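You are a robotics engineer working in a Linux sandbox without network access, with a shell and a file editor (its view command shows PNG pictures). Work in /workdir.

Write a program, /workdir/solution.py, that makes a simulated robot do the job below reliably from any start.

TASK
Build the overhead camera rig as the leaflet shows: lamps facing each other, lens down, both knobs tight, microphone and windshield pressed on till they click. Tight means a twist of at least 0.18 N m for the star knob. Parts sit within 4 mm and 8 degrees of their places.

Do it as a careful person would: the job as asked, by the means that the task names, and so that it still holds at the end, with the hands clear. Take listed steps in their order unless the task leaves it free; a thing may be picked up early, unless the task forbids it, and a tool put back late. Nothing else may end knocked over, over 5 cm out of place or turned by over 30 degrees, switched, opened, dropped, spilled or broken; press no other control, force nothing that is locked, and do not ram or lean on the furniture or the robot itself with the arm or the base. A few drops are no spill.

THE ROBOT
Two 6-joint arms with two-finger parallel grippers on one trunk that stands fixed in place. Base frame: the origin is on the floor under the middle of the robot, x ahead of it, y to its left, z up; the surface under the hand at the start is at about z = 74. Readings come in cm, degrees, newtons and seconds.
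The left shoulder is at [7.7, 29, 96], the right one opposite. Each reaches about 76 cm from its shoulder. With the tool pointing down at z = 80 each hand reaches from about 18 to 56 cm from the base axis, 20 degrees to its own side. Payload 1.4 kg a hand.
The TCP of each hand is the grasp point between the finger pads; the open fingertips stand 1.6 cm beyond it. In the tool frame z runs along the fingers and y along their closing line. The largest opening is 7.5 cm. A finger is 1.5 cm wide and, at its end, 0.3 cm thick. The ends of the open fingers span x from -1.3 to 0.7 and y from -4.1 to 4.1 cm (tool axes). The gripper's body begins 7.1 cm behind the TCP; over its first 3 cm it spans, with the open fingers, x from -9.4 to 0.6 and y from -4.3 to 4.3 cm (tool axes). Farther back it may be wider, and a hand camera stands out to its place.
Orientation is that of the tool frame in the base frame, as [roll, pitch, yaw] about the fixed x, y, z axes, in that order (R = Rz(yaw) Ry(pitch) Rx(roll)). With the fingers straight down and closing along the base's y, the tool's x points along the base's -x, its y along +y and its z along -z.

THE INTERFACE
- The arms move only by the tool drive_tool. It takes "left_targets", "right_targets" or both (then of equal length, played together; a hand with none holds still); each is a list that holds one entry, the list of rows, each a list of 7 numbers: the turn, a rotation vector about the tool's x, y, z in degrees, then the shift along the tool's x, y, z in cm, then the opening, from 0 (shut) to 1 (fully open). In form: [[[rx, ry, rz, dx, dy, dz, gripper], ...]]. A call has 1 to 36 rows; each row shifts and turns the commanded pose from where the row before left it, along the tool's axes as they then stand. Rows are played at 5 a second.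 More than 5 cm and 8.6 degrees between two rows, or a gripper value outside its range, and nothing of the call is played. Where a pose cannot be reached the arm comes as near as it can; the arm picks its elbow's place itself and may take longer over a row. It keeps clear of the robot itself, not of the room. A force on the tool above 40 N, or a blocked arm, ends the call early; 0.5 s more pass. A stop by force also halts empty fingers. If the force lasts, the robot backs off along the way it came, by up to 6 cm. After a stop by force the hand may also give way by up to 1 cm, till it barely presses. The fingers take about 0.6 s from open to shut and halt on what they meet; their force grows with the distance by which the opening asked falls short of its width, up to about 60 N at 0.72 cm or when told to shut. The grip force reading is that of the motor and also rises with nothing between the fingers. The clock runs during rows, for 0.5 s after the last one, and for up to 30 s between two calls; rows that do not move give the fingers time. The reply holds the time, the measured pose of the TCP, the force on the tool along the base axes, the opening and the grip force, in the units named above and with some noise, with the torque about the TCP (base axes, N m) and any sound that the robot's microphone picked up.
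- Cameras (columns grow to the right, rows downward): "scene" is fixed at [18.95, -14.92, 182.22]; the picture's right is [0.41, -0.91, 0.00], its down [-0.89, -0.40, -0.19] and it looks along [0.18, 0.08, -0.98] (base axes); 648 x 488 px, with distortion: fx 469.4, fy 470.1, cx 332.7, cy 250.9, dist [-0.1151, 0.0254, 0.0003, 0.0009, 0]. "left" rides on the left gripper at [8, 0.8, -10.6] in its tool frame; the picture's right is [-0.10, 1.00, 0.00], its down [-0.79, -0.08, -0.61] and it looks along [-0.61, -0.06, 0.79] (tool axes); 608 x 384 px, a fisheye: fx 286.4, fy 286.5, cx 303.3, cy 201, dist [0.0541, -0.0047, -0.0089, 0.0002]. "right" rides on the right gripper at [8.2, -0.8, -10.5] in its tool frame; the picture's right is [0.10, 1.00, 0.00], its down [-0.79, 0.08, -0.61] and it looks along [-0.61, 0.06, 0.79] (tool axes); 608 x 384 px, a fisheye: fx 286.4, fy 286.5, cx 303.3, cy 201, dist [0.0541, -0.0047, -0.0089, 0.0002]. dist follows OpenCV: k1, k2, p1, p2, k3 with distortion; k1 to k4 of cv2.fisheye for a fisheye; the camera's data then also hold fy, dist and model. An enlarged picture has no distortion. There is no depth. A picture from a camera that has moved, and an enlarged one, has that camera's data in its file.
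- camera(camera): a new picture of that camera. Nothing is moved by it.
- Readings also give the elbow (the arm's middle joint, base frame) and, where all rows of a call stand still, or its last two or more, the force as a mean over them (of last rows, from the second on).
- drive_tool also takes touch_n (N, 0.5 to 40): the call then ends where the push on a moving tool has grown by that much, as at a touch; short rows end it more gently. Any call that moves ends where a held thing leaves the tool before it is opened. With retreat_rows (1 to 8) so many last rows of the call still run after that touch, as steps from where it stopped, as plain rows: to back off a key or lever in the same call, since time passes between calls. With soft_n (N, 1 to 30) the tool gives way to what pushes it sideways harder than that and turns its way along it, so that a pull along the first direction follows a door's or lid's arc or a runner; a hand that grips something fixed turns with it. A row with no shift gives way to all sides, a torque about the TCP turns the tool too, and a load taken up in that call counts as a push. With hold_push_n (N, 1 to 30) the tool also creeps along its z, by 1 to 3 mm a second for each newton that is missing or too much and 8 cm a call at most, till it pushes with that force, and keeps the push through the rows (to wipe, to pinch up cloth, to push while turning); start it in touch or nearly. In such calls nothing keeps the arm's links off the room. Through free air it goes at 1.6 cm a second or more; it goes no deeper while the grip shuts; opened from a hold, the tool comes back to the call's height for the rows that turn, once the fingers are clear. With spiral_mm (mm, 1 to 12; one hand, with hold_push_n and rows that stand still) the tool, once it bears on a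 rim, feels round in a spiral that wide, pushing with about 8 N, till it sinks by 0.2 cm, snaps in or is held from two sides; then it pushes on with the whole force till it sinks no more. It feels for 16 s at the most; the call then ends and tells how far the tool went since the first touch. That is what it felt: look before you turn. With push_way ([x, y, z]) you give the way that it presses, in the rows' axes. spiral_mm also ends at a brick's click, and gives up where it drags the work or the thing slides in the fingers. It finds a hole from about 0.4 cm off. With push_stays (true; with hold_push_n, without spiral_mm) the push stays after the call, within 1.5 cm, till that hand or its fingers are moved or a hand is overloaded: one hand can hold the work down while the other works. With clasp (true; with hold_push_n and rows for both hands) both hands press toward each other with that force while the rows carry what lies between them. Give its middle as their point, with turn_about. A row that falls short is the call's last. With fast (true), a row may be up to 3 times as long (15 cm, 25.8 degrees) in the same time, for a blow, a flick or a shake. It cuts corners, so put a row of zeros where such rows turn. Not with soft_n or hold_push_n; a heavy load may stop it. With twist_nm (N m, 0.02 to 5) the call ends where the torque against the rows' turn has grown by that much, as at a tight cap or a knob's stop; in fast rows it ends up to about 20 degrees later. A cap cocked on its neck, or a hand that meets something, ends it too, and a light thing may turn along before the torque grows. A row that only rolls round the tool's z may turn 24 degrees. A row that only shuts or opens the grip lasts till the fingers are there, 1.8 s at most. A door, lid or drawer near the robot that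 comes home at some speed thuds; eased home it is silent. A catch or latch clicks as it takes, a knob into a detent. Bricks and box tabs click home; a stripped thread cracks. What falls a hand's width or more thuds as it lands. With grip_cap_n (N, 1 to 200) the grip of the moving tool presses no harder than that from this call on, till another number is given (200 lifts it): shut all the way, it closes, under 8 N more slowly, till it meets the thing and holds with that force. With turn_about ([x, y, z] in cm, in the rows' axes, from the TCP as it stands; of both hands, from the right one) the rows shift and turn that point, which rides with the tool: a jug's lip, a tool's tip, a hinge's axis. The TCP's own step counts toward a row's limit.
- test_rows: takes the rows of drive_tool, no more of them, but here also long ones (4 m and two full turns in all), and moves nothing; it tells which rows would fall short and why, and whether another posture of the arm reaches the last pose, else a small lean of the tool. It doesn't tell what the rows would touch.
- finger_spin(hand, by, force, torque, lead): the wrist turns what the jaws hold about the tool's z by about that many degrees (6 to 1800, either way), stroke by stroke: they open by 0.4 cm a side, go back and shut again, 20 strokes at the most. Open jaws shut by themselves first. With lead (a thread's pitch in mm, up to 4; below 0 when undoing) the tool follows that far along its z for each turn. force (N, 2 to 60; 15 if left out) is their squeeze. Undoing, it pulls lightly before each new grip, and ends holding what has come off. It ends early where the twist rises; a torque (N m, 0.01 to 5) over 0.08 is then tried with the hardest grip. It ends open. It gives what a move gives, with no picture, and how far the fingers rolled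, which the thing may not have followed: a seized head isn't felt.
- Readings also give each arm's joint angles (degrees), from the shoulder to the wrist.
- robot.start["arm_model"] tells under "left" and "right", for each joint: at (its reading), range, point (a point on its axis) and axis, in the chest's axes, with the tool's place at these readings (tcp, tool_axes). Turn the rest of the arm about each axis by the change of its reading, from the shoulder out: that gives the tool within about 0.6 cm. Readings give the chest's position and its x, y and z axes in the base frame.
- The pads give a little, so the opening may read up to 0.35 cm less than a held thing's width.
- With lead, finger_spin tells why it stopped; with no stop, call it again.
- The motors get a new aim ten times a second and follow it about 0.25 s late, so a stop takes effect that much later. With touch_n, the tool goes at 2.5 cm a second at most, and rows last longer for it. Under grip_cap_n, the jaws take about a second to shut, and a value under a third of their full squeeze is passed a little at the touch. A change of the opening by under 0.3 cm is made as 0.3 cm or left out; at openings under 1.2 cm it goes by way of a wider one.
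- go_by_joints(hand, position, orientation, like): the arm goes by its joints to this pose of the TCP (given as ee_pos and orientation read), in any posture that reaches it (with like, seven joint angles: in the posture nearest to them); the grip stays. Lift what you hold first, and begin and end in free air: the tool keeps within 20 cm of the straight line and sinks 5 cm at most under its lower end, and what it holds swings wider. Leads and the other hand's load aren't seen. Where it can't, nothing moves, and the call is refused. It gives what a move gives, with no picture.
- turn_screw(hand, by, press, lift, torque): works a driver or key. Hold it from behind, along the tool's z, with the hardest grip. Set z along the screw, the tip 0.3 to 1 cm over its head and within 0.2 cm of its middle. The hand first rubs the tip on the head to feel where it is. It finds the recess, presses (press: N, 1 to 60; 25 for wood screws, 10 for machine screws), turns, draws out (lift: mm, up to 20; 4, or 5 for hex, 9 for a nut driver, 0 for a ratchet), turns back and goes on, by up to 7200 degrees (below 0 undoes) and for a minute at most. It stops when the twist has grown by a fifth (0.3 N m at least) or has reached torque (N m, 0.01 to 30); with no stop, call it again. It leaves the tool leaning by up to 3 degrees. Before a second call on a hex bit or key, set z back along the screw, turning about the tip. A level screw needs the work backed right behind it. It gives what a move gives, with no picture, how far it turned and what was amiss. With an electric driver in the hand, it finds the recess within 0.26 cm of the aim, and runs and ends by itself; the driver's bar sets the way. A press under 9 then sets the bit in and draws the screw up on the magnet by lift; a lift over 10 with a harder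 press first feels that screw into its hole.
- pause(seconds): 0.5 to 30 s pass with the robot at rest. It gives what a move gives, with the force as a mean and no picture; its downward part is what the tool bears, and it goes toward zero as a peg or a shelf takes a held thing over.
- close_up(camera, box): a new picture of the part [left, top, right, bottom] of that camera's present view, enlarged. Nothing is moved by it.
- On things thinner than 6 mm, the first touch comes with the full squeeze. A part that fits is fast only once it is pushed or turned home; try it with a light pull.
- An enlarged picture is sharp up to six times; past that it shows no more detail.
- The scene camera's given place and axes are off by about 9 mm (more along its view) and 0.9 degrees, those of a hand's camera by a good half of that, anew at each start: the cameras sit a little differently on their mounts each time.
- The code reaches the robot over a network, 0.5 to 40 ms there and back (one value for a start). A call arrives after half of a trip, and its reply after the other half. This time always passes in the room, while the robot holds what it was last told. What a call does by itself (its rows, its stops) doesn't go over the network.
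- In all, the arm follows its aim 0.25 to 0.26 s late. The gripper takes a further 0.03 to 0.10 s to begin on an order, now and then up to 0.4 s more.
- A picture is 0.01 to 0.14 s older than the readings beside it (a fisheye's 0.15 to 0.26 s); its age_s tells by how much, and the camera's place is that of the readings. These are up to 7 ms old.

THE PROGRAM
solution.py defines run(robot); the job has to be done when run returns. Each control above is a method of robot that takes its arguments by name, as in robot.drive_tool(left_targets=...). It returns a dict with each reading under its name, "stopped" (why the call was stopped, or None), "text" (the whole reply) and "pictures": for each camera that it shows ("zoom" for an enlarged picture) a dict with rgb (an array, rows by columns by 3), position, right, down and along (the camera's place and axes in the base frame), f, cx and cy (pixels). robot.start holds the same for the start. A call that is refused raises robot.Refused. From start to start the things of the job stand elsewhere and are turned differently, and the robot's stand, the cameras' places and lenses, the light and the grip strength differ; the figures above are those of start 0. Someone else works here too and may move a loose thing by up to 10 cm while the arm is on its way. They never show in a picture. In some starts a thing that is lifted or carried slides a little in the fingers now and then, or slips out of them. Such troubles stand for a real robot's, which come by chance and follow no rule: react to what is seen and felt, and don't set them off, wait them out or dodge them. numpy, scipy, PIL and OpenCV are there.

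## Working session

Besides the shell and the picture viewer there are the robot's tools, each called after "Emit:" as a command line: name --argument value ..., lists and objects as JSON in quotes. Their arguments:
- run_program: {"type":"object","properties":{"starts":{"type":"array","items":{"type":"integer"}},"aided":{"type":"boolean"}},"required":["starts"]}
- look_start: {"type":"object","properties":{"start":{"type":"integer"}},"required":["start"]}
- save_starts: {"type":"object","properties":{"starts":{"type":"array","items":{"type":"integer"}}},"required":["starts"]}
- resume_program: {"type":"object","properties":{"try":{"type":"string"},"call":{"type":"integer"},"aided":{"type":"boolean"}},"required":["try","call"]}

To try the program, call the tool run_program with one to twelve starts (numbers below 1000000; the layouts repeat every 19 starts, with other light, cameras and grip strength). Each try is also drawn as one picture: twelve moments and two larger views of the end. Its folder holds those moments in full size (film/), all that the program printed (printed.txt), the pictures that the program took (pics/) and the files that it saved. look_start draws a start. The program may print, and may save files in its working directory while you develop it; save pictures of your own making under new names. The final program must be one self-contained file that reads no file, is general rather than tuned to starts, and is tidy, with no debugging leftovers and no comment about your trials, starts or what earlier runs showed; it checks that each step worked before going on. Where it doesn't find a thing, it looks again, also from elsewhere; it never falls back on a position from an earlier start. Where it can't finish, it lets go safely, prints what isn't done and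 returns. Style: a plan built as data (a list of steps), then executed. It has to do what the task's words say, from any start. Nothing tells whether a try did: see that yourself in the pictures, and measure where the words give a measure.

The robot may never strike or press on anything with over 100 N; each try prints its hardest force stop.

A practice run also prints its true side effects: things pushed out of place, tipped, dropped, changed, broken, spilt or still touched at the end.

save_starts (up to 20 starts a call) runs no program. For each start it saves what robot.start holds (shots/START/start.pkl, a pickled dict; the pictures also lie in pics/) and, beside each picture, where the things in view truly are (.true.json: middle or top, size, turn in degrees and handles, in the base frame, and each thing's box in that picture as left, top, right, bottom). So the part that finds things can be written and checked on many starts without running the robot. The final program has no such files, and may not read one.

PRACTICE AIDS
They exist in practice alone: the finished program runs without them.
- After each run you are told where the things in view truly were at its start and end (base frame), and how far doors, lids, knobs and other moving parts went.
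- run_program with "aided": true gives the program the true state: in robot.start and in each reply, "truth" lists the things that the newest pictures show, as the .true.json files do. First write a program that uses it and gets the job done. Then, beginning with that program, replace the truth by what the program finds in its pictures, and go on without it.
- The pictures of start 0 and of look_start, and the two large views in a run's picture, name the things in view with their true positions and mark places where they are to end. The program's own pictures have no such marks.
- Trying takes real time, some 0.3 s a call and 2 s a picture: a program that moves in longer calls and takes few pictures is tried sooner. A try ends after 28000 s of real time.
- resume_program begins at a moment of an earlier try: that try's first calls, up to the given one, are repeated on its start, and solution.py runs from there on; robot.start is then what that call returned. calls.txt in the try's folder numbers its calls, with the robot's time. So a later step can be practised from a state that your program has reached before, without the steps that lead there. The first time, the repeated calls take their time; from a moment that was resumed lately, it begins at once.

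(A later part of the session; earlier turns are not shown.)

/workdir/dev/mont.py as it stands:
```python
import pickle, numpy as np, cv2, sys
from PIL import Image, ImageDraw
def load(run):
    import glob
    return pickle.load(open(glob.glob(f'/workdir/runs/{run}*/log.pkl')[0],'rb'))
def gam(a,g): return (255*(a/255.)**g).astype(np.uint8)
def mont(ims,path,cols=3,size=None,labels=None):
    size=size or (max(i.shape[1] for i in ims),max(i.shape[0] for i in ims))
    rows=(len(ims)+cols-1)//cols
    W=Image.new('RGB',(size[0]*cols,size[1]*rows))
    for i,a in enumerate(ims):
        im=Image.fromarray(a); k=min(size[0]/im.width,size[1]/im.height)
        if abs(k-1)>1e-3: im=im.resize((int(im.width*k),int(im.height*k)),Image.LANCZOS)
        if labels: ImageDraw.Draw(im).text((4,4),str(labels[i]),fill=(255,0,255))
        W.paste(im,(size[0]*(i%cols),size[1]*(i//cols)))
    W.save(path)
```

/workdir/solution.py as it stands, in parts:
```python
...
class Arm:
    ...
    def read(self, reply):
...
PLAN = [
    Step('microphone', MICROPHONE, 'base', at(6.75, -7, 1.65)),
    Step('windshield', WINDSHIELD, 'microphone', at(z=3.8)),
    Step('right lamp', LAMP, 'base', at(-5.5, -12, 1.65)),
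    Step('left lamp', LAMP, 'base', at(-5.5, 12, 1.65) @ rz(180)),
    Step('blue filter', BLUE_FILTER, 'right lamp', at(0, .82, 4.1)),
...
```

```bash
cd /workdir && cat dev/src/e_find.py dev/src/f_plan.py
```

```text
# ---------------------------------------------------------------------------- finding things

# Ranges of log brightness, log red/green and log blue/green, each relative to the table's.
CLASSES = {
    'table': ((-.9, .5), (-.07, .07), (-.07, .07)), 'black': ((-4, -.7), (.05, .45), (-.2, .35)),
    'pale': ((-.6, 2), (.1, .33), (-.1, .25)), 'pink': ((-.4, 1), (.42, .8), (-.12, .15)),
    'red': ((-2, 0), (.75, 3), (-.4, .4)), 'yellow': ((-1, 1), (.2, .6), (-3, -.6)),
    'wood': ((-1.3, .4), (.25, .85), (-.9, -.13)), 'blue': ((-2, 1), (-2, .35), (.26, 3))}
CELL = .5
FLOOR_PLAN = np.arange(15, 85, CELL), np.arange(-72, 66, CELL)


def hidden(view, arms):
    """A mask of the pixels in which the robot may be in the way."""
    pixels = grid(*[np.arange(0, n, 4) + 1.5 for n in view.lens.size[::-1]])[..., ::-1]
    camera, own = view.camera.world, view.lens.rays(pixels.reshape(-1, 2))
    rays = own @ camera[:3, :3].T
    mask = (cast(view.hand, camera[:3, 3], rays)[3] >= 0) | (own[:, 2] < .52)
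    for arm in arms:
        if arm is not view.arm:
            centres, radii = arm.bulk()[:, :3] - camera[:3, 3], arm.bulk()[:, 3]
            mask |= ((centres ** 2).sum(1) - np.maximum(rays @ centres.T, 0) ** 2 < radii ** 2).any(1)
    mask = ndimage.binary_dilation(mask.reshape(pixels.shape[:2]))
    return cv2.resize(mask.astype(np.float32), tuple(view.lens.size.tolist()))


def classify(view, arms):
    """An image with one channel for each colour class and a last one that tells where the room is seen."""
    seen = hidden(view, arms) < .1
    rgb = cv2.GaussianBlur(view.rgb, (0, 0), .7) + 8
    features = np.log(np.dstack([rgb.mean(2), rgb[..., 0] / rgb[..., 1], rgb[..., 2] / rgb[..., 1]]))
    spots = view.pixels(grid(np.arange(28, 62), np.arange(-50, 50), [TABLE]).reshape(-1, 3))
    spots = spots[view.lens.shows(spots) & (sample(seen.astype(np.float32), spots) > .5)]
    tints = sample(features, spots)
    like = length(tints[::10, None, 1:] - tints[:, 1:]) < .05
    features -= np.median(tints[like[like.sum(1).argmax()]], axis=0)
    masks = [cv2.inRange(features, *np.transpose(ranges)) > 0 for ranges in CLASSES.values()]
    return (np.dstack([*masks, seen]) & seen[..., None]).astype(np.uint8) * 255


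def spot_rig(view):
    """Where a wide view alone puts the rig, going by its pink mat; None if it is not seen well."""
    count, labels, stats, _ = cv2.connectedComponentsWithStats(view.classes[..., list(CLASSES).index('pink')].copy())
    if count < 2:
        return None
    pixels = np.argwhere(labels == 1 + stats[1:, cv2.CC_STAT_AREA].argmax())[:, ::-1]
    eye, rays = view.camera.world[:3, 3], view.lens.rays(pixels) @ view.camera.world[:3, :3].T
    points = eye + rays * (TABLE + 1.66 - eye[2]) / np.minimum(rays[:, 2:], -.1)
    middle, (width, depth), yaw = cv2.minAreaRect(points[:, :2].astype(np.float32))
    yaw = (yaw + 90 * (width > depth) + 90) % 180 - 90
    best, support = None, .55
    for nudge in (0, 6, -6):
        rig = Thing(BASE, at(*middle, TABLE) @ rz(yaw + nudge) @ at(.57))
        result = fit([view], [rig], [], {rig: spread(rig, 3, 5)}, (2.5, 1.6, 1, .6, .4, .25, .15))
        if result.support[rig] > support:
            best, support = rig.T, result.support[rig]
    return best


class Evidence:
    """For each cell of the space above the table: the share of the wide views that show each colour class there."""

    def __init__(self, views):
        self.views = views
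        self.cells = grid(*FLOOR_PLAN, TABLE + CELL * np.arange(18)).astype(np.float32)
        self.taken = np.zeros(self.cells.shape[:3], bool)
        votes = 0
        for view in views:
            pixels = view.pixels(self.cells)
            weight = view.lens.shows(pixels) / length(self.cells - view.camera.world[:3, 3]) ** 2
            votes = votes + sample(view.classes, pixels) * weight.astype(np.float32)[..., None]
        self.share = dict(zip(CLASSES, np.moveaxis(votes[..., :-1] / (votes[..., -1:] + .005), -1, 0)))

    def take(self, thing):
        """Marks the cells that a known thing accounts for."""
        near = length(self.cells - thing.middle) < thing.shape.radius + 1
        self.taken[near] |= thing.shape.distance(apply(inv(thing.world), self.cells[near])) < .6

    def nearest_views(self, T, count=8):
        return sorted(self.views, key=lambda view: length(view.camera.world[:3, 3] - T[:3, 3]))[:count]

    def guesses(self, kind, count=4):
        """Places where the cells within a thing would have its colours and those around it the table's.

        Gives a score and the likely poses for each of the best places."""
        pad, (nx, ny) = int(kind.shape.radius / CELL) + 5, self.cells.shape[:2]
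        inner = sum(self.share[name] for name in kind.colours).clip(0, 1) * ~self.taken
        outer = np.maximum((2 * self.share['table']).clip(0, 1), .7 * self.taken)
        inner, outer = [np.pad(np.moveaxis(a, 2, 0), [(0, 0), (pad, pad), (pad, pad)]) for a in (inner, outer)]

        def mean(layers, points):
            cells = np.round(points / CELL).astype(int) + [pad, pad, 0]
            return sum(layers[k, i:i + nx, j:j + ny] for i, j, k in cells) / len(cells)

        scores, yaws, random = [], [], np.random.default_rng(0)
        for rest in kind.rests:
            corners = apply(rest, kind.shape.bounds)
            low, high = corners.min(0) - [1.5, 1.5, 0], np.minimum(corners.max(0) + 1.5, [99, 99, 8.5])
            points = random.uniform(low, high, (6000, 3))
            distance = kind.shape.outside(apply(inv(rest), points))
            within, around = points[distance < -.1][:90], points[(distance > .8) & (distance < 1.5)][:60]
            turns = np.arange(0, 360 / kind.folds if abs(rest[2, 2]) > .99 else 360, min(20, 45 / kind.shape.radius))
            stack = [mean(inner, apply(rz(a), within)) * mean(outer, apply(rz(a), around)) for a in turns]
            scores.append(np.max(stack, 0).ravel())
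            yaws.append(turns[np.argmax(stack, 0)].ravel())
        scores, spots = np.array(scores), self.cells[:, :, 0].reshape(-1, 3)
        for _ in range(count):
            near = length(spots - spots[scores.max(0).argmax()]) < 3
            best = (scores * near).argmax(1)
            yield scores.max(), [pose(spots[i]) @ rz(yaw[i] + flip) @ rest
                                 for i, score, yaw, rest in zip(best, scores, yaws, kind.rests)
                                 if score[i] > .8 * scores.max()
                                 for flip in (0, 180) if not flip or kind.folds % 2 or abs(rest[2, 2]) < .99]
            scores[:, near] = 0

    def clutter(self):
        """The height of whatever else stands in each column of cells, and where the table is bare."""
        clear = self.share['table'] > .15
        bare = clear[..., 0] | ndimage.binary_dilation(self.taken.any(2), iterations=4)
        bare = ~ndimage.binary_opening(~bare, np.ones((2, 2)))
        on_table = np.maximum.accumulate(ndimage.binary_opening(bare, np.ones((5, 5))), axis=0)
        things = on_table & ~bare
        height = np.where(clear.any(2), CELL * clear.argmax(2), 14.0) * things
        labels = ndimage.label(height > 9)[0]
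        leaflet = (labels > 0) & (np.bincount(labels.ravel())[labels] > 150 / CELL ** 2)
        height[leaflet] = np.minimum(1.5 + 2.1 * CELL * np.cumsum(leaflet, axis=0), 35)[leaflet]
        height[:, ~on_table.any(0)] = 99
        return height, bare & on_table


def best_fit(views, things, others, priors, reaches, poses):
    """Fits with the first thing starting from each of several poses, and keeps the best outcome.

    Gives that fit, and the other poses that did nearly as well."""
    thing, starts, trials = things[0], {frame: frame.T for frame in priors}, []
    for thing.T in poses:
        for frame, T in starts.items():
            frame.T = T
        result = fit(views, things, others, {**priors, thing: thing.stance(thing)}, reaches)
        trials.append((result.support[thing], result, {frame: frame.T for frame in (thing, *priors)}))
    note('      trials', np.array([trial[0] for trial in trials]), level=3 + (len(poses) < 2))  #dbg
    trials.sort(key=lambda trial: -trial[0])
    support, result, ends = trials[0]
    for frame, T in ends.items():
        frame.T = T
    return result, [ends[thing] for other, _, ends in trials[1:] if other > .7 * support]


# ---------------------------------------------------------------------------------- planning

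PEDESTAL = Shape(black=[box((-10, 16.5), 96, (78, 86.3))] + twice([lathe((6.5, 86), (6.5, 101), sides=8)], 6, 30))
CELLS = np.arange(0, 100.0), np.arange(-85, 85.0), np.arange(0, 50.0) + TABLE
APPROACH = 4.5      # the hand comes in and leaves along its fingers from this far
SPARE = 1.8         # the fingers open this much wider than a part to take it
RELEASE = 1.0       # and this much to let it go
LIFT = 3.0          # a part is lifted straight up at least this far
HOVER = 0.8         # and lined up this far above its seat's mouth
STOPOVER_COST = 1.5
MARGIN = 2.5        # on its way an arm keeps this far from everything
SWEEP = np.array([.7, .7, .55, .45, .35, .2])   # about how far the hand sweeps per degree of each joint


class Scene:
    """All that the arms have to keep clear of."""

    def __init__(self, arms):
        self.arms, self.things = arms, []
        self.clutter = grid(*CELLS)[..., 2] - TABLE - 17
        self.free_table = np.zeros(self.clutter.shape[:2], bool)

    def furnish(self, height, bare):
        """Takes in the clutter's heights and the bare table, both given on the floor plan."""
        cells = np.moveaxis((grid(*CELLS[:2]) - [axis[0] for axis in FLOOR_PLAN]) / CELL, -1, 0)
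        height = ndimage.map_coordinates(ndimage.maximum_filter(height, 2), cells, order=0, mode='nearest')
        self.clutter = ndimage.distance_transform_edt(CELLS[2] - TABLE >= height[..., None]) - .5
        self.free_table = ndimage.map_coordinates(bare, cells, order=0)

    def distance(self, points, ignore=(), within=5.0):
        """The distance from points to the nearest fixed or loose thing, where it is less than `within`."""
        cell = (points - [axis[0] for axis in CELLS]).T
        nearest = ndimage.map_coordinates(self.clutter, cell, order=1, mode='nearest')
        shapes = [(t.world, t.shape) for t in self.things if not any(t.rides_on(other) for other in ignore)]
        for T, shape in shapes + [(np.eye(4), PEDESTAL)]:
            corners = apply(T, shape.bounds)
            low, high = corners.min(0), corners.max(0)
            near = True
            for axis in range(3):
                near = near & (np.abs(points[:, axis] - (low + high)[axis] / 2) < (high - low)[axis] / 2 + within)
            if near.any():
                nearest[near] = np.minimum(nearest[near], shape.distance(apply(inv(T), points[near])))
        return nearest

    def clearance(self, arm, q, gap, ignore=(), load=None):
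        """The least distance between the arm and anything else, for each set of joint angles (3 cm at most)."""
        balls = arm.balls(q, gap, load)
        points, radii = balls[..., :3].reshape(-1, 3), balls[..., 3].ravel()
        nearest = np.minimum(self.distance(points, [*ignore, arm.tool], radii + 3), points[:, 2] - TABLE) - radii
        nearest = nearest.reshape(balls.shape[:-1]).min(-1)
        coarse = balls[..., ::3, None, :]
        for other in self.arms:
            if other is not arm:
                bulk = other.bulk()
                apart = length(coarse[..., :3] - bulk[:, :3]) - coarse[..., 3] - bulk[:, 3] - 2
                nearest = np.minimum(nearest, apart.min((-1, -2)))
        return np.minimum(nearest, 3)

    def rate(self, arm, T, gap, ways, ignore):
        """The cost of working at each tool pose in T; infinite where it can't be done.

        `ways` lead from T to further poses that have to be free as well."""
        lean = angle_between(T[:, :3, 2], -UP)
        slant = np.abs(90 - angle_between(T[:, :3, 1], UP))
        cost = np.where((lean < 100) & (slant < 16), lean / 60 + slant / 6, np.inf)
        gap = np.minimum(np.broadcast_to(gap, cost.shape), FULL_GAP)
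        room, clear = np.full(len(T), 90.0), np.full(len(T), 3.0)
        stations = [T] + [way(T) for way in ways]
        for poses in stations:
            live = np.isfinite(cost)
            room[live] = np.minimum(room[live], arm.slack(arm.solve(poses[live])))
            cost[room < 2] = np.inf
        for poses in stations:
            live = np.flatnonzero(np.isfinite(cost))
            for some in np.array_split(live, len(live) // 1500 + 1) if len(live) else ():
                clear[some] = np.minimum(clear[some], self.clearance(arm, arm.solve(poses[some]), gap[some], ignore))
            cost[clear < .08] = np.inf
        return cost + 8 / np.maximum(room, 1) + .3 / np.maximum(clear, .01)


def backed(distance):
    return lambda T: T @ at(z=-distance)


def raised(height):
    return lambda T: at(z=height) @ T


def swung(axis, angle):
    """Turns poses about the z axis of the frame `axis`."""
    return lambda T: axis @ rz(angle) @ inv(axis) @ T


@dataclass
class Options:
    """For each hold of a part: what it costs one arm at one place, and the tool's pose for it."""
    cost: np.ndarray
    tool: np.ndarray


def rate_holds(scene, arm, thing, poses, ways, spare, chosen=slice(None), extra=0.0):
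    """Rates the (chosen) holds of a thing at the best of several like poses, which may cost extra."""
    G, width, _ = [a[chosen] for a in thing.kind.holds]
    T = combine(poses, G)
    ways = [*ways, backed(APPROACH / 2), backed(APPROACH)]
    cost = scene.rate(arm, T, np.tile(width, len(poses)) + spare, ways, [thing]).reshape(len(poses), -1)
    cost += np.reshape(extra, (-1, 1))
    return Options(cost.min(0), T.reshape(len(poses), -1, 4, 4)[cost.argmin(0), np.arange(len(G))])


def rate_picks(scene, arm, thing, askew=False):
    """Rates the holds of a thing where it lies; if `askew`, also those that swing it round as the fingers shut."""
    poses, extra = thing.world @ thing.kind.symmetries, 0.0
    if askew:
        middle = pose(thing.middle)
        if thing.parent is None:
            turns = [(rz(a), abs(a) / 4) for a in (0, 10, -10, 20, -20)]
        else:
            turns = [(rz(0), 0)] + [(turn(axis, a), 2) for axis in range(3) for a in (5, -5)]
        extra = np.repeat([cost for _, cost in turns], len(poses))
        poses = combine([middle @ R @ inv(middle) for R, _ in turns], poses)
    return rate_holds(scene, arm, thing, poses, [raised(LIFT)], SPARE, extra=extra)


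def seat_poses(kind, seat):
    return seat @ (rz(np.arange(0, 360, 15)) if kind is KNOB else kind.symmetries)


def seat_ways(kind, seat):
    """Where else the hand has to get with a part at its seat: above it, and round with a knob."""
    return [raised(kind.depth + HOVER)] + [swung(seat, -a) for a in (30, 60) if kind is KNOB]


def rate_seats(scene, arm, thing, seat):
    return rate_holds(scene, arm, thing, seat_poses(thing.kind, seat), seat_ways(thing.kind, seat), RELEASE)


def free_spots(scene, thing, count=9):
    """Places on the table or on the rig's mat with room for a thing, spread over where the arms work well."""
    rig = next(t for t in scene.things if t.kind is BASE)
    spots = grid(np.arange(22, 56, 2), np.arange(-48, 49, 2), [TABLE]).reshape(-1, 3)
    spots = np.vstack([spots, apply(rig.world, [-.6, 0, 1.66])])
    size = thing.shape.radius
    ring = apply(rz(np.arange(0, 360, 30)), [size + 1.5, 0, 0])
    cells = np.round((spots[:, None] + ring)[..., :2] - [CELLS[0][0], CELLS[1][0]]).astype(int)
    on_table = scene.free_table[cells[..., 0], cells[..., 1]].all(1)
    room = scene.distance(spots + .8 * UP, [thing], 12) - size
    room[-1] = scene.distance(spots[-1:] + 2 * UP, [thing, rig], 12)[0] - size if size < 4.5 else 0
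    from_arm = np.hypot(spots[:, 0] - 6, np.abs(spots[:, 1]) - 30)
    merit = np.where(on_table & (room > 2), np.minimum(room, 7) - np.abs(from_arm - 35) / 4, -np.inf)
    chosen = []
    while len(chosen) < count and np.isfinite(merit.max()):
        chosen.append(spots[merit.argmax()])
        merit[length(spots - chosen[-1]) < 9] = -np.inf
    return chosen


def stopovers(scene, thing):
    """Poses in which a thing can be set down to be taken anew."""
    kind = thing.kind
    rests = [R for R in kind.rests if R is kind.rests[0] or R[2, 2] > .99] if kind.squeeze > 30 else []
    poses = []
    for spot in free_spots(scene, thing):
        for R in rests:
            period = 360 / kind.folds if R[2, 2] > .99 else 360
            poses += [pose(spot) @ rz(yaw) @ R for yaw in np.arange(0, period, 30)]
    return poses


def shortlist(cost, count=24):
    """The indices of a spread of the cheaper finite costs."""
    order = np.argsort(cost)[:np.isfinite(cost).sum()]
    return order[np.unique((np.linspace(0, 1, count) ** 2 * (len(order) - 1)).astype(int))] if len(order) else order


def cheapest_at(scene, thing, poses, costs, spare):
    """For each pose of a thing: the least of the given costs per arm and hold plus the cost of using it there."""
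    best = np.full(len(poses), np.inf), [None] * len(poses)
    for arm, cost in costs.items():
        chosen = shortlist(cost)
        if not len(chosen):
            continue
        G, width, _ = [a[chosen] for a in thing.kind.holds]
        turns = thing.kind.symmetries[::3 if thing.kind.round else 1]
        T = combine(combine(poses, turns), G)
        total = scene.rate(arm, T, np.resize(width, len(T)) + spare, [raised(LIFT), backed(APPROACH)], [thing])
        total = total.reshape(len(poses), len(turns), -1).min(1) + cost[chosen]
        for i in np.flatnonzero(total.min(1) < best[0]):
            best[0][i], best[1][i] = total[i].min(), (arm, chosen[total[i].argmin()])
    return best


@dataclass
class Leg:
    """One carry: the arm, its hold of the part, where it takes it, and a stopover unless it ends in the seat."""
    cost: float
    arm: Arm = None
    hold: np.ndarray = None
    width: float = 0
    pick: np.ndarray = None
    stopover: np.ndarray = None


def plan_carry(scene, thing, seat, by_then=nullcontext, direct=True):
    """The first leg of the best way to bring a thing to its seat. `by_then` gives the scene for the last leg."""
    G, width, hold_cost = thing.kind.holds
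    with by_then():
        seats = {arm: rate_seats(scene, arm, thing, seat).cost + hold_cost for arm in scene.arms}
    best = Leg(np.inf)
    for askew in (False, True):
        picks = {arm: rate_picks(scene, arm, thing, askew) for arm in scene.arms}
        for arm in scene.arms if direct else ():
            total = picks[arm].cost + seats[arm]
            i = total.argmin()
            if total[i] < best.cost:
                best = Leg(total[i], arm, G[i], width[i], picks[arm].tool[i])
        least = min(p.cost.min() for p in picks.values()) + min(c.min() for c in seats.values())
        poses = stopovers(scene, thing) if least + STOPOVER_COST + 2 < best.cost else []
        if poses:
            there, how = cheapest_at(scene, thing, poses, {a: picks[a].cost + hold_cost for a in picks}, RELEASE)
            poses, how, there = zip(*[row for row in zip(poses, how, there) if row[1]]) if any(how) else ([], [], [])
        if poses:
            with by_then():
                total = there + cheapest_at(scene, thing, poses, seats, SPARE)[0] + STOPOVER_COST
            k = total.argmin()
            if total[k] < best.cost:
                arm, i = how[k]
                best = Leg(total[k], arm, G[i], width[i], picks[arm].tool[i], poses[k])
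        if np.isfinite(best.cost) and (best.cost < least + 12):
            break
    return best


def plan_path(scene, arm, goal, ignore=()):
    """Joint angles to pass through on the way to `goal`: the shortest free way in a random road map."""
    ends = np.array([arm.q, goal])
    room = scene.clearance(arm, ends, arm.gap, ignore, arm.held)

    def free(q):
        away = length((q[:, None] - ends) * SWEEP)
        needed = np.minimum((room - .15 + away / 6).min(1), MARGIN)
        return scene.clearance(arm, q, arm.gap, ignore, arm.held) >= needed

    def passable(a, b):
        return free(np.linspace(a, b, int(length((b - a) * SWEEP) / 1.2) + 2)).all()

    if passable(*ends):
        return ends
    poses, random = arm.true_pose(ends), np.random.default_rng(0)
    escapes = [raised(up)(backed(back)(poses)) for up in (0, 3, 7, 13, 20) for back in (0, 5, 10) if up or back]
    for count in (60, 400):
        nodes = ends[0] + random.uniform(-.1, 1.1, (count, 6)) * (ends[1] - ends[0])
        nodes += random.normal([0, -20, 0, 0, 0, 0], np.array([8, 15, 15, 20, 10, 10]) * (count / 60) ** .4, (count, 6))
        nodes = np.vstack([arm.solve(np.vstack(escapes)), nodes])
        nodes = nodes[arm.slack(nodes) > 3]
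        nodes = np.vstack([ends, nodes[free(nodes)]])
        cost, tried = length((nodes[:, None] - nodes) * SWEEP) ** 1.1 + 4, set()
        while len(tried) < 4 * count:
            total, previous = dijkstra(cost, indices=1, return_predecessors=True)
            if np.isinf(total[0]):
                break
            route = [0]
            while route[-1] != 1:
                route.append(previous[route[-1]])
            for a, b in zip(route, route[1:]):
                if (a, b) not in tried:
                    tried.add((a, b))
                    if not passable(nodes[a], nodes[b]):
                        cost[a, b] = cost[b, a] = 0
                        break
            else:
                return nodes[route]
    raise Mishap('there is no free way for the arm')
```

```bash
cd /workdir && cat dev/src/g_robot.py dev/src/h_eyes.py dev/src/i_hands.py
```

```text
# ------------------------------------------------------------------------------------- robot

class Driver:
    """Moves the arms and takes pictures."""

    def __init__(self, robot):
        self.robot = robot
        self.arms = [Arm(name, robot.start) for name in ('left', 'right')]
        self.scene = Scene(self.arms)

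    def play(self, arm, poses, **options):
        """Leads the motors through tool poses. Returns the last reply."""
        steps = delta(np.concatenate([[arm.reading], poses[:-1]]), poses)
        rows = np.c_[steps[:, 3:], steps[:, :3], np.full(len(steps), arm.opening)]
        for some in np.array_split(rows, (len(rows) + 35) // 36):
            reply = self.robot.drive_tool(**{arm.name + '_targets': [some.tolist()]}, **options)
            for each in self.arms:
                each.read(reply)
            if reply['stopped']:
                break
        return reply

    def follow(self, arm, angles, pace, rest=2, **options):
        """Passes through a close series of joint angles, at most `pace` cm a row, and rests for some rows."""
        poses = links(arm.side, angles)[-1]
        steps = delta(poses[:-1], poses[1:])
        rows = np.r_[0, np.cumsum(np.maximum(length(steps[:, :3]) / pace, length(steps[:, 3:]) / min(8, 3 * pace)))]
        stops = np.r_[np.linspace(0, rows[-1], int(rows[-1]) + 2)[1:], [rows[-1]] * rest]
        angles = np.stack([np.interp(stops, rows, joint) for joint in angles.T], -1)
        return self.play(arm, links(arm.side, angles)[-1], **options)

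    def travel(self, arm, goal, ignore=()):
        """Brings the arm to the joint angles `goal` by a free way."""
        arm.correct(arm.true_pose(arm.q))
        for _ in range(3):
            path = plan_path(self.scene, arm, goal, ignore)
            angles = np.vstack([np.linspace(a, b, 60) for a, b in zip(path, path[1:])])
            reply = self.follow(arm, angles, 4)
            if reply['stopped']:
                raise Mishap('the arm was stopped: ' + reply['stopped'])
            if length((arm.q - goal) * SWEEP) < 1.5:
                return
        raise Mishap('the arm does not get there')

    def slide(self, arm, T, pace=1.0, **options):
        """Moves the tool to the true pose T in a straight line."""
        poses = arm.tool.T @ motion(np.linspace(0, 1, 20)[:, None] * delta(arm.tool.T, T))
        return self.follow(arm, arm.solve(poses), pace, **options)

    def reach(self, arm, T, ignore=()):
        arm.correct(arm.true_pose(arm.q))
        self.travel(arm, arm.solve(T), ignore)

    def settle(self, arm, T, tolerance=.04, pace=1.0):
        """Slides to T, and then makes up for what the soft joints leave over."""
        for _ in range(5):
            reply = self.slide(arm, T, pace)
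            if reply['stopped']:
                raise Mishap('the hand was stopped: ' + reply['stopped'])
            miss = T[:3, 3] - arm.tool.T[:3, 3]
            note('      settle', miss * 10, length(delta(T, arm.tool.T)[3:]), arm.force, level=3)  #dbg
            if length(miss * [1, 1, .3]) < tolerance and length(delta(T, arm.tool.T)[3:]) < 10 * tolerance:
                break

    def hold_still(self, arm, rows=1, **options):
        return self.play(arm, np.array([arm.reading] * rows), **options)

    def push(self, arm, force, seconds, **options):
        """Lets the tool sink till it presses down with a force."""
        way = (-UP @ arm.tool.T[:3, :3]).tolist()
        return self.hold_still(arm, int(5 * seconds), hold_push_n=force, push_way=way, **options)

    def open_to(self, arm, gap):
        arm.opening = min(gap / FULL_GAP, 1.0)
        self.hold_still(arm)

    def shut(self, arm, force):
        arm.opening = 0.0
        self.hold_still(arm, 3, grip_cap_n=force)

    def other(self, arm):
        return self.arms[self.arms[0] is arm]

    def look(self, arm, points=None):
        """A view from the arm's camera; a close one if there are points to be shown."""
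        if points is None:
            return View(self.robot.camera(camera=arm.name)['pictures'][arm.name], arm)
        pixels = arm.pixels(points)
        middle, half = (pixels.min(0) + pixels.max(0)) / 2, np.clip(np.ptp(pixels, axis=0).max() / 2, 45, 185)
        middle = np.clip(middle, half, arm.lens.size - half)
        region = np.r_[middle - half, middle + half].astype(int).tolist()
        return View(self.robot.close_up(camera=arm.name, box=region)['pictures']['zoom'], arm)


# Joint angles, alike for both arms: where an arm waits and watches, and from where it surveys the table.
PARK = np.array([-5, -10, 94, 76, 84, -35.0])
SURVEY = np.array([(-25, 7, 82, 76, 70, -50), (8, 25, 62, 76, 85, -25), (42, 28, 55, 78, 100, 45), (38, 5, 83, 78, 90, 10),
                   (25, -15, 104, 70, 105, 20), (5, 5, 90, 78, 90, 0), PARK])


class Surveyor(Driver):
    """Finds out where things are, and where the arms truly are."""

    def __init__(self, robot):
        super().__init__(robot)
        self.rig = None

    def all_of(self, kind):
        return [thing for thing in self.scene.things if thing.kind is kind]

    def sight_fingers(self, arm):
        """Measures how the camera sits on the hand."""
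        tips = apply(arm.tool.T, box((-3, 1), 9, (-2, 1.6)))
        for points, reaches in ((None, (1.6, 1, .6, .3, .1)), (tips, (.2, .1, .05))):
            prior = {arm.camera: spread(arm.camera, (.4, .3, .7), .4, arm.camera.world)}
            result = fit([self.look(arm, points)], [arm.fingers], [], prior, reaches)
        if result.support[arm.fingers] < .5:
            arm.camera.T = arm.given_mount
            return
        arm.mount_sighting = arm.camera.T, result.covariance(arm.camera) + np.diag([.03] * 3 + [.1] * 3) ** 2

    def sight_rig(self, wide):
        """Where the rig is seen from a wide view and a close one; and the camera's pose on it, with its covariance."""
        T = spot_rig(wide)
        if T is None:
            return None
        rig, close = Thing(BASE, T), self.look(wide.arm, apply(T, BASE.shape.bounds)).freeze()
        result = fit([close], [rig], [], {close.camera: spread(close.camera, 2, 3)}, (.3, .15, .08, .05))
        relative = inv(T) @ close.camera.T
        return (T, relative, result.covariance(close.camera)) if result.support[rig] > .45 else None

    def survey(self):
        """Looks the table over from many sides, calibrates the arms, and finds whatever is not yet known."""
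        views, sightings = [], []
        for arm in self.arms:
            self.travel(arm, PARK)
        for arm in self.arms:
            for q in SURVEY:
                self.travel(arm, q)
                if arm.mount_sighting is None:
                    self.sight_fingers(arm)
                view = self.look(arm).freeze()
                view.classes = classify(view, self.arms)
                views.append(view)
                if sighting := self.sight_rig(view):
                    sightings.append((view, *sighting))
        self.calibrate(sightings)
        for view in views:
            view.camera.T = view.arm.camera_pose(view.q, view.arm.errors)
        keep('survey', views)  #dbg
        self.take_stock(Evidence(views))

    def calibrate(self, sightings):
        """The first survey places the rig and fits the arms to it; a later one only checks that it has not moved."""
        if len(sightings) > 3:
            x, y, yaw = np.median([(*T[:2, 3], np.arctan2(T[1, 0], T[0, 0])) for _, T, _, _ in sightings], 0)
            seen = at(x, y, TABLE) @ rz(np.degrees(yaw))
        elif self.rig is None:
            raise Mishap('the base of the rig is not found')
        else:
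            return
        if self.rig is None:
            self.rig = Thing(BASE, seen)
            self.scene.things.append(self.rig)
            for _ in range(3):
                self.rig.T = at(*-np.mean([arm.errors[:2] for arm in self.arms], 0)) @ self.rig.T
                for arm in self.arms:
                    arm.sightings = [(view.q, self.rig.T @ relative, covariance)
                                     for view, _, relative, covariance in sightings if view.arm is arm]
                    arm.learn()
            for arm in self.arms:  #dbg
                note(arm.name, len(arm.sightings), arm.errors, np.abs([delta(arm.camera_pose(q, arm.errors), T) for q, T, _ in arm.sightings]).max(0))  #dbg
            note('rig', self.rig.T[:2, 3], np.degrees(self.rig.T[1, 0]))  #dbg
        elif length(delta(self.rig.T, seen)) > 1:
            self.rig.T = seen

    def take_stock(self, evidence):
        for thing in self.scene.things:
            evidence.take(thing)
        for i, kind in enumerate(INVENTORY):
            if len(self.all_of(kind)) <= INVENTORY[:i].count(kind) and (thing := self.search(evidence, kind)):
                self.scene.things.append(thing)
                evidence.take(thing)
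        self.scene.furnish(*evidence.clutter())

    def search(self, evidence, kind):
        """The best match for a kind of thing among all that is not yet accounted for, or None."""
        guesses = [(score, None, poses) for score, poses in evidence.guesses(kind) if score > .35]
        for block in self.all_of(BLOCK_OF.get(kind)):
            filled = [thing.T[0, 3] for thing in self.scene.things if thing.parent is block]
            guesses += [(1, block, [slot]) for slot in SLOTS if all(abs(x - slot[0, 3]) > 1 for x in filled)]
        best, merit = None, 0
        for score, block, poses in guesses:
            thing = Thing(kind, poses[0], block, in_slot if block else on_table)
            views = evidence.nearest_views(thing.world)
            result, thing.rivals = best_fit(views, [thing], self.scene.things, {}, (1.2, .7, .4, .2, .1), poses)
            support = result.support[thing]
            note(f'   {kind.name} {thing.world[:2, 3].round(1)} score {score:.2f} support {support:.2f}', level=3)  #dbg
            if support > .3 and score * support > merit:
                best, merit = thing, score * support
        note(kind.name, best and best.world[:2, 3], round(merit, 2), level=2)  #dbg
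        return best

    def watch(self, arm, spot):
        """Parks the arm with its camera turned so that the fingers don't hide a spot."""
        q = PARK + grid([0], [0], [0], np.arange(-24, 9, 8), np.arange(-24, 25, 12), np.arange(-45, 61, 15)).reshape(-1, 6)
        pixels = arm.lens.project(apply(inv(arm.camera_pose(q, arm.errors)), spot))
        off = length((pixels - arm.lens.centre + [0, 95]) / [3, 1])
        q = q[(np.maximum(off - 45, 0) + .5 * length((q - arm.q) * SWEEP)).argmin()]
        if length((q - arm.q) * SWEEP) > 1:
            self.travel(arm, q)

    def measure(self, things, regions, reaches, poses=None):
        """Fits things, and the hands' poses, to close views of some regions. Tells how well the first is seen."""
        thing = things[0]
        views = [self.look(arm, points) for arm in self.arms for points in regions
                 if arm.lens.shows(arm.pixels(points.mean(0)), 20)]
        priors = {view.arm.tool: view.arm.uncertainty() for view in views}
        priors.update({other: other.stance(other) for other in things[1:] if other.stance})
        others = self.scene.things + [part for arm in self.arms for part in (arm.fingers, arm.palm)]
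        before = {frame: frame.T for frame in (thing, *priors)}
        result, _ = best_fit(views, things, others, priors, reaches, poses or [thing.T])
        note('   measure', thing.kind.name, np.array([result.clearest[t] for t in things]), 'moved', delta(before[thing], thing.T), *[f'{a.name} {delta(before[a.tool], a.tool.T)}' for a in self.arms if a.tool in before], level=2)  #dbg
        snap(thing.kind.name, views, things, others)  #dbg
        if result.clearest[thing] < .45:
            for frame, T in before.items():
                frame.T = T
            return False
        for arm in self.arms:
            arm.correct(arm.tool.T)
        return True

    def lose(self, thing):
        """Forgets a thing, and all that stands on it, so that it is searched for anew."""
        self.scene.things = [other for other in self.scene.things if not other.rides_on(thing)]
        for arm in self.arms:
            if arm.held is thing:
                arm.held = None

    def confirm(self, thing):
        """Looks closely whether a loose thing is still where it was, and refines its pose."""
        things = [thing] + [thing.parent] * (thing.parent is not None)
        if not self.measure(things, [thing.region], (1, .5, .25, .12, .06), [thing.T, *thing.rivals]):
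            self.lose(thing.parent if thing.stance is in_slot else thing)
            raise Mishap(f'the {thing.kind.name} is no longer where it was')
        thing.rivals = []


class Fitter(Surveyor):
    """Takes parts, sets them down and puts them in their seats."""

    def pick(self, thing, leg):
        arm, grasp, was = leg.arm, inv(thing.world) @ leg.pick, thing.middle
        self.open_to(arm, leg.width + SPARE)
        self.reach(arm, backed(APPROACH)(leg.pick))
        self.confirm(thing)
        if length(thing.middle - was) > .8:
            raise Mishap(f'the {thing.kind.name} has shifted')
        self.settle(arm, thing.world @ grasp, .07, 1.5)
        self.shut(arm, thing.kind.squeeze)
        note('   shut', arm.gap, 'for', leg.width)  #dbg
        if abs(arm.gap - leg.width + .1) > min(.5, .7 * leg.width):
            self.withdraw(arm, leg.width + SPARE)
            raise Mishap(f'the fingers missed the {thing.kind.name}')
        lift = LIFT + (thing.kind.depth if thing.stance is in_seat else 0)
        arm.held, thing.parent, thing.T, thing.stance = thing, arm.tool, inv(leg.hold), in_hand
        self.carry(arm, raised(lift)(arm.tool.T))

    def carry(self, arm, T):
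        reply = self.slide(arm, T)
        if reply['stopped']:
            raise Mishap('the hand was stopped: ' + reply['stopped'])

    def check_hold(self, arm, guides=(), regions=None, reaches=(.8, .4, .2, .1, .05)):
        """Measures how the part sits in the hand, along with the things that it is to be lined up with."""
        thing = arm.held
        things, regions = [thing, *guides], regions or [thing.region]
        swivels = [at(z=dz) @ ry(angle) @ thing.T for angle in (0, 15, -15, 30, -30) for dz in (0, 1)]
        if arm.gap < .1 or not (self.measure(things, regions, reaches)
                                or self.measure(things, regions, (1.5, .8, .4, .2, .1, .05), swivels)):
            raise Mishap(f'the {thing.kind.name} is not seen in the hand')

    def best_pose(self, arm, poses, ways):
        """Of like poses for the held part, the one that suits the arm best."""
        cost = self.scene.rate(arm, poses @ inv(arm.held.T), arm.gap + RELEASE, [*ways, backed(APPROACH)], [arm.held])
        note('   best pose', cost.min())  #dbg
        if np.isinf(cost.min()):
            raise Mishap(f'the {arm.held.kind.name} cannot be put there as it is held')
        return poses[cost.argmin()]

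    def withdraw(self, arm, gap):
        self.open_to(arm, gap)
        self.slide(arm, backed(APPROACH)(arm.tool.T), 1.5)

    def let_go(self, arm, parent, stance):
        thing, arm.held = arm.held, None
        thing.attach(parent)
        thing.stance = stance
        self.withdraw(arm, arm.gap + RELEASE + .15)

    def set_down(self, arm, place):
        thing = arm.held
        place = self.best_pose(arm, place @ thing.kind.symmetries, [raised(LIFT)])
        self.reach(arm, raised(LIFT)(place) @ inv(thing.T))
        self.check_hold(arm)
        self.settle(arm, raised(.3)(place) @ inv(thing.T), .1)
        self.push(arm, 2, 1.2)
        self.let_go(arm, None, on_table)
        thing.T = place

    def line_up(self, arm, seat, guides):
        """Brings the held part over its seat by sight. `seat` is a frame on the thing that takes the part."""
        thing, kind = arm.held, arm.held.kind
        height = kind.depth + HOVER + 1.5
        self.reach(arm, raised(height)(seat.world) @ inv(thing.T))
        for look in range(6):
            extent = box(6, 6, (kind.depth - 2, height + min(kind.shape.high[2], 9)))
            regions = [apply(seat.world @ at(x), extent) for x in kind.mouths]
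            self.check_hold(arm, guides, regions, (.8, .4, .2, .1, .05) if look == 0 else (.3, .12, .05, .04))
            miss = delta(raised(height)(seat.world), thing.world)
            note('   line up', height - kind.depth, miss)  #dbg
            if look and length(miss[:2]) < .04 and length(miss[3:]) < .7:
                break
            height = kind.depth + (.35 if look or length(miss[3:]) < 3 else HOVER)
            self.settle(arm, raised(height)(seat.world) @ inv(thing.T), .025)

    def shortfall(self, arm, seat):
        return delta(seat.world, arm.held.world)[2]

    def insert(self, arm, seat):
        """Pushes the lined-up part home, feeling for the mouth if it meets the rim."""
        kind = arm.held.kind
        reply = self.push(arm, min(kind.push, 6), 1.5 + kind.depth / 1.5)
        note('   pushed', delta(seat.world, arm.held.world), arm.force)  #dbg
        if self.shortfall(arm, seat) > kind.depth - .2:
            reply = self.push(arm, min(kind.push, 10), 2, spiral_mm=3)
            note('   spiral', delta(seat.world, arm.held.world), arm.force)  #dbg
        if self.shortfall(arm, seat) > .15 or kind.push > 20:
            reply = self.push(arm, kind.push, 3)
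            note('   pressed', delta(seat.world, arm.held.world), arm.force)  #dbg
        return reply
```

```bash
cd /workdir && cat dev/src/j_plan.py dev/src/y_exp.py dev/src/z_debug.py dev/build.py dev/lib.py
```

```text
# ---------------------------------------------------------------------------------- the plan

@dataclass(eq=False)
class Step:
    name: str
    kind: Kind
    on: str             # the part that takes it
    place: np.ndarray   # its pose on that part
    guides: tuple = ()  # further parts that it is lined up with


PLAN = [
    Step('microphone', MICROPHONE, 'base', at(6.75, -7, 1.65)),
    Step('windshield', WINDSHIELD, 'microphone', at(z=3.8)),
    Step('right lamp', LAMP, 'base', at(-5.5, -12, 1.65)),
    Step('left lamp', LAMP, 'base', at(-5.5, 12, 1.65) @ rz(180)),
    Step('blue filter', BLUE_FILTER, 'right lamp', at(0, .82, 4.1)),
    Step('orange filter', ORANGE_FILTER, 'left lamp', at(0, .82, 4.1)),
    Step('right post', POST, 'base', at(1.94, -13, 1.65)),
    Step('left post', POST, 'base', at(1.94, 13, 1.65)),
    Step('cross bar', BAR, 'base', at(1.94, 0, 16.65) @ rz(90), ('right post', 'left post')),
    Step('right knob', KNOB, 'right post', at(z=16), ('cross bar',)),
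    Step('left knob', KNOB, 'left post', at(z=16), ('cross bar',)),
    Step('cradle', CRADLE, 'cross bar', at()),
    Step('camera', CAMERA, 'cradle', at(z=.4)),
]


class Builder(Fitter):
    """Carries out the plan."""

    def __init__(self, robot):
        super().__init__(robot)
        self.built = {}

    def part_for(self, step):
        """The rightmost loose part of the step's kind, as the plan takes the right side first."""
        loose = [thing for thing in self.all_of(step.kind) if thing not in self.built.values()]
        return min(loose, key=lambda thing: thing.world[1, 3], default=None)

    def fetch(self, step):
        """Gets the step's part into a hand that can seat it, by way of the table if need be."""
        for _ in range(4):
            if self.part_for(step) is None:
                self.survey()
            thing = self.part_for(step)
            if thing is None:
                raise Mishap(f'the {step.name} is not found')
            for arm in self.arms:
                self.watch(arm, thing.middle)
            self.confirm(thing)
            seat = self.built[step.on].world @ step.place
            leg = plan_carry(self.scene, thing, seat)
            if leg.arm is None:
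                raise Mishap(f'the {step.name} is out of reach')
            note('   leg', leg.arm.name, leg.cost, 'width', leg.width, 'lean', angle_between(leg.pick[:3, 2], -UP), angle_between(leg.hold[:3, 2], -UP), 'hold', leg.hold[:3, 3], 'via', None if leg.stopover is None else leg.stopover[:3, 3])  #dbg
            self.pick(thing, leg)
            if leg.stopover is None:
                return leg.arm
            self.set_down(leg.arm, leg.stopover)
        raise Mishap(f'no hold is found for the {step.name}')

    def install(self, step):
        arm = self.fetch(step)
        thing, host = arm.held, self.built[step.on]
        guides = list(dict.fromkeys([host, *[self.built[name] for name in step.guides], self.rig]))
        nominal = host.world @ step.place
        self.watch(self.other(arm), apply(nominal, step.kind.depth * UP))
        chosen = self.best_pose(arm, seat_poses(step.kind, nominal), seat_ways(step.kind, nominal))
        seat = Frame(inv(host.world) @ chosen, host)
        self.line_up(arm, seat, guides)
        checkpoint(self, step, arm, seat, guides)  #dbg
        self.insert(arm, seat)
        self.let_go(arm, host, in_seat)
        seen = self.measure([thing, *guides], [thing.region], (.6, .3, .15, .08, .05))
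        note('   seated', seen, delta(seat.world, thing.world))  #dbg
        thing.stance = in_place
        self.built[step.name] = thing


def run(robot):
    b = Builder(Counter(robot))
    b.survey()
    b.built['base'] = b.rig
    for step in PLAN:
        checkpoint(b, step)
        note('==', step.name)
        try:
            b.install(step)
        except Mishap as e:
            note('MISHAP', e)
            return


def draw(view, things, others=(), g=.7, k=1):
    im = (255 * (view.rgb / 255.) ** g).astype(np.uint8)
    im = cv2.resize(im, None, fx=k, fy=k, interpolation=cv2.INTER_CUBIC)
    for thing in things:
        e = view.edges(thing, [*things, *others], 4 / k)
        if not e: continue
        e.match(.05)
        for p, o, w in zip(e.pixels, e.misses(), e.weight):
            cv2.circle(im, tuple(((p + .5) * k * 16 - 8).astype(int)), 14, (0, 60, 255) if abs(o) < 2.2 * e.noise and w > .2 else (255, 0, 0), -1, cv2.LINE_AA, 4)
    return im


import pickle, os, time, io
np.set_printoptions(precision=2, suppress=True, linewidth=190)
DEBUG = dict(level=3, n=0, calls=0, time=0)


def note(*a, level=1):
    if level <= DEBUG['level']:
        with open('log.txt', 'a') if DEBUG.get('file', True) else nullcontext() as f:
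            print(f"[{DEBUG['calls']} {DEBUG['time']:.0f}s]", *[round(float(x), 2) if isinstance(x, (float, np.floating)) else x for x in a], file=f)


def _globals():
    G = globals(); ids = {}
    for k, v in G.items():
        if isinstance(v, (type, Kind)) and getattr(v, '__module__', None) == __name__: ids[id(v)] = k
        if isinstance(v, Kind): ids[id(v.shape)] = k + '.shape'
    return ids


def dump(obj, path):
    ids = _globals()
    class P(pickle.Pickler):
        def persistent_id(self, o):
            return 'ROBOT' if isinstance(o, Counter) else ids.get(id(o))
    with open(path, 'wb') as f: P(f).dump(obj)


def restore(path, robot=None):
    class U(pickle.Unpickler):
        def persistent_load(self, k): return robot if k == 'ROBOT' else eval(k, globals())
    return U(open(path, 'rb')).load()


def _view_state(self):
    d = dict(self.__dict__); d['rgb'] = d['rgb'].astype(np.uint8); del d['features']
    if 'classes' in d: d['classes'] = np.packbits(d['classes'] > 0, axis=-1)
    return d
def _view_set(self, d):
    self.__dict__.update(d); self.rgb = self.rgb.astype(np.float32); self.features = cv2.GaussianBlur(self.rgb, (0, 0), .8) @ MIX.T
    if 'classes' in d: self.classes = np.unpackbits(self.classes, axis=-1)[..., :len(CLASSES) + 1] * np.uint8(255)
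View.__getstate__, View.__setstate__ = _view_state, _view_set


def keep(name, obj):
    dump(obj, f"{name}_{DEBUG['calls']}.pkl")


def snap(tag, views, things, others=()):
    ims = [cv2.resize(draw(v, things, others), None, fx=.75, fy=.75, interpolation=cv2.INTER_AREA) for v in views]
    h = max(i.shape[0] for i in ims)
    cv2.imwrite(f"s{DEBUG['calls']:04d}_{tag.replace(' ', '_')}.jpg", np.hstack([np.pad(i, [(0, h - i.shape[0]), (0, 0), (0, 0)]) for i in ims])[..., ::-1])


class Counter:
    """Counts the calls made to the robot."""
    def __init__(self, robot): self.robot, self.start, self.Refused = robot, robot.start, robot.Refused
    def __getattr__(self, name):
        def call(**kw):
            r = getattr(self.robot, name)(**kw)
            DEBUG['calls'] += 1; DEBUG['time'] = r.get('time_s', DEBUG['time'])
            if 'truth' in r: DEBUG['truth'] = r['truth']
            extra = [l for l in r['text'].split('\n') if not l.startswith(('left_', 'right_', 'chest', 'time_s', 'truth', 'left joints allow', 'right joints allow'))] if name not in ('camera', 'close_up') else []
            if extra: note('   >>', ' | '.join(extra)[:400])
            return r
        return call


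def checkpoint(builder, step, *rest):
    dump((builder, PLAN.index(step), DEBUG['calls'], rest), f"cp_{DEBUG['calls']}.pkl")
    note('   checkpoint', level=3)
"""python dev/build.py [final] : writes solution.py from dev/src"""
import glob, re, sys
def source(final=False):
    s=''.join(open(f).read() for f in sorted(glob.glob('/workdir/dev/src/[a-y]_*.py')))
    if final:
        return ''.join(l for l in s.splitlines(True) if not l.rstrip().endswith('#dbg'))
    return s+''.join(open(f).read() for f in sorted(glob.glob('/workdir/dev/src/z_*.py')))
if __name__=='__main__':
    open('/workdir/solution.py','w').write(source('final' in sys.argv))
import sys, pickle, time, json
sys.path[:0]=['/workdir/dev','/workdir/tmp']
from build import source
open('/workdir/tmp/_sol.py','w').write(source())
exec(compile(source(),'/workdir/tmp/_sol.py','exec'))
exec(open('/workdir/dev/mont.py').read())
from truth import truth
np.set_printoptions(precision=2,suppress=True,linewidth=190)
def start(s): return pickle.load(open(f'/workdir/shots/{s}/start.pkl','rb'))
KINDS={'square post':POST,'video lamp':LAMP,'orange filter':ORANGE_FILTER,'blue filter':BLUE_FILTER,'cross bar':BAR,'camera cradle':CRADLE,'little camera':CAMERA,'star knob':KNOB,'microphone':MICROPHONE,'windshield':WINDSHIELD,'rig base':BASE,'filter block':FILTER_BLOCK,'post block':POST_BLOCK}
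BASES={5:(41.5,4),11:(51.5,-6),16:(46.5,-6)}
def true_thing(t):
    k=KINDS[t['name']]; c=t['centre']; y=t['yaw']
    if k is MICROPHONE and t['tilt']>45: T=at(c[0],c[1],TABLE)@rz(y+177)@k.rests[0]
    elif k is WINDSHIELD and t['tilt']>45: T=at(c[0],c[1],TABLE)@rz(y)@k.rests[0]
    else: T=at(c[0],c[1],t['foot_top_z'][0])@rz(y+{LAMP:180,BASE:90}.get(k,0))
    return Thing(k,T)
def true_things(s):
    th=[true_thing(t) for t in truth(s) if t['name'] in KINDS]
    if not any(t.kind is BASE for t in th): th.append(Thing(BASE,at(*BASES[s%19],TABLE)))
    if not any(t.kind is POST_BLOCK for t in th):
        P=[t.T for t in th if t.kind is POST]; T=P[0].copy(); T[:3,3]=(P[0][:3,3]+P[1][:3,3])/2-[0,0,.6]; th.append(Thing(POST_BLOCK,T))
    if not any(t.kind is FILTER_BLOCK for t in th):
        P=[t.T for t in th if t.kind in(BLUE_FILTER,ORANGE_FILTER)]; T=P[0].copy(); T[:3,3]=(P[0][:3,3]+P[1][:3,3])/2-[0,0,.6]; th.append(Thing(FILTER_BLOCK,T))
    return th
exec(open('/workdir/dev/shapefit.py').read())
def start_view(s,n):
    C={**pickle.load(open('/workdir/tmp/camsa.pkl','rb')),**pickle.load(open('/workdir/tmp/camsb.pkl','rb'))}
    st=start(s); a=Arm(n,st); a.camera.T=C[s,n][2]; v=View(st['pictures'][n],a).freeze(); v.camera.T=C[s,n][0]; v.good=C[s,n][1]
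    return v
DEBUG['file']=False
import glob
def got(run,name,i=-1): return restore(sorted(glob.glob(f'/workdir/runs/{run}/{name}_*.pkl'),key=lambda p:int(p.split('_')[-1][:-4]))[i])
```

```bash
cd /workdir && python - <<'E'
p='dev/src/z_debug.py'
s=open(p).read()
s=s.replace("        if isinstance(v, Kind): ids[id(v.shape)] = k + '.shape'\n","        if isinstance(v, Kind): ids[id(v.shape)] = k + '.shape'\n        if getattr(v, '__globals__', None) is G: ids[id(v)] = k\n")
s=s.replace("    return ids\n","    for i, step in enumerate(PLAN): ids[id(step)] = f'PLAN[{i}]'\n    return ids\n")
open(p,'w').write(s)
E
python dev/build.py && python -c "import runpy; runpy.run_path('solution.py')"
```

```text
(no output)
```

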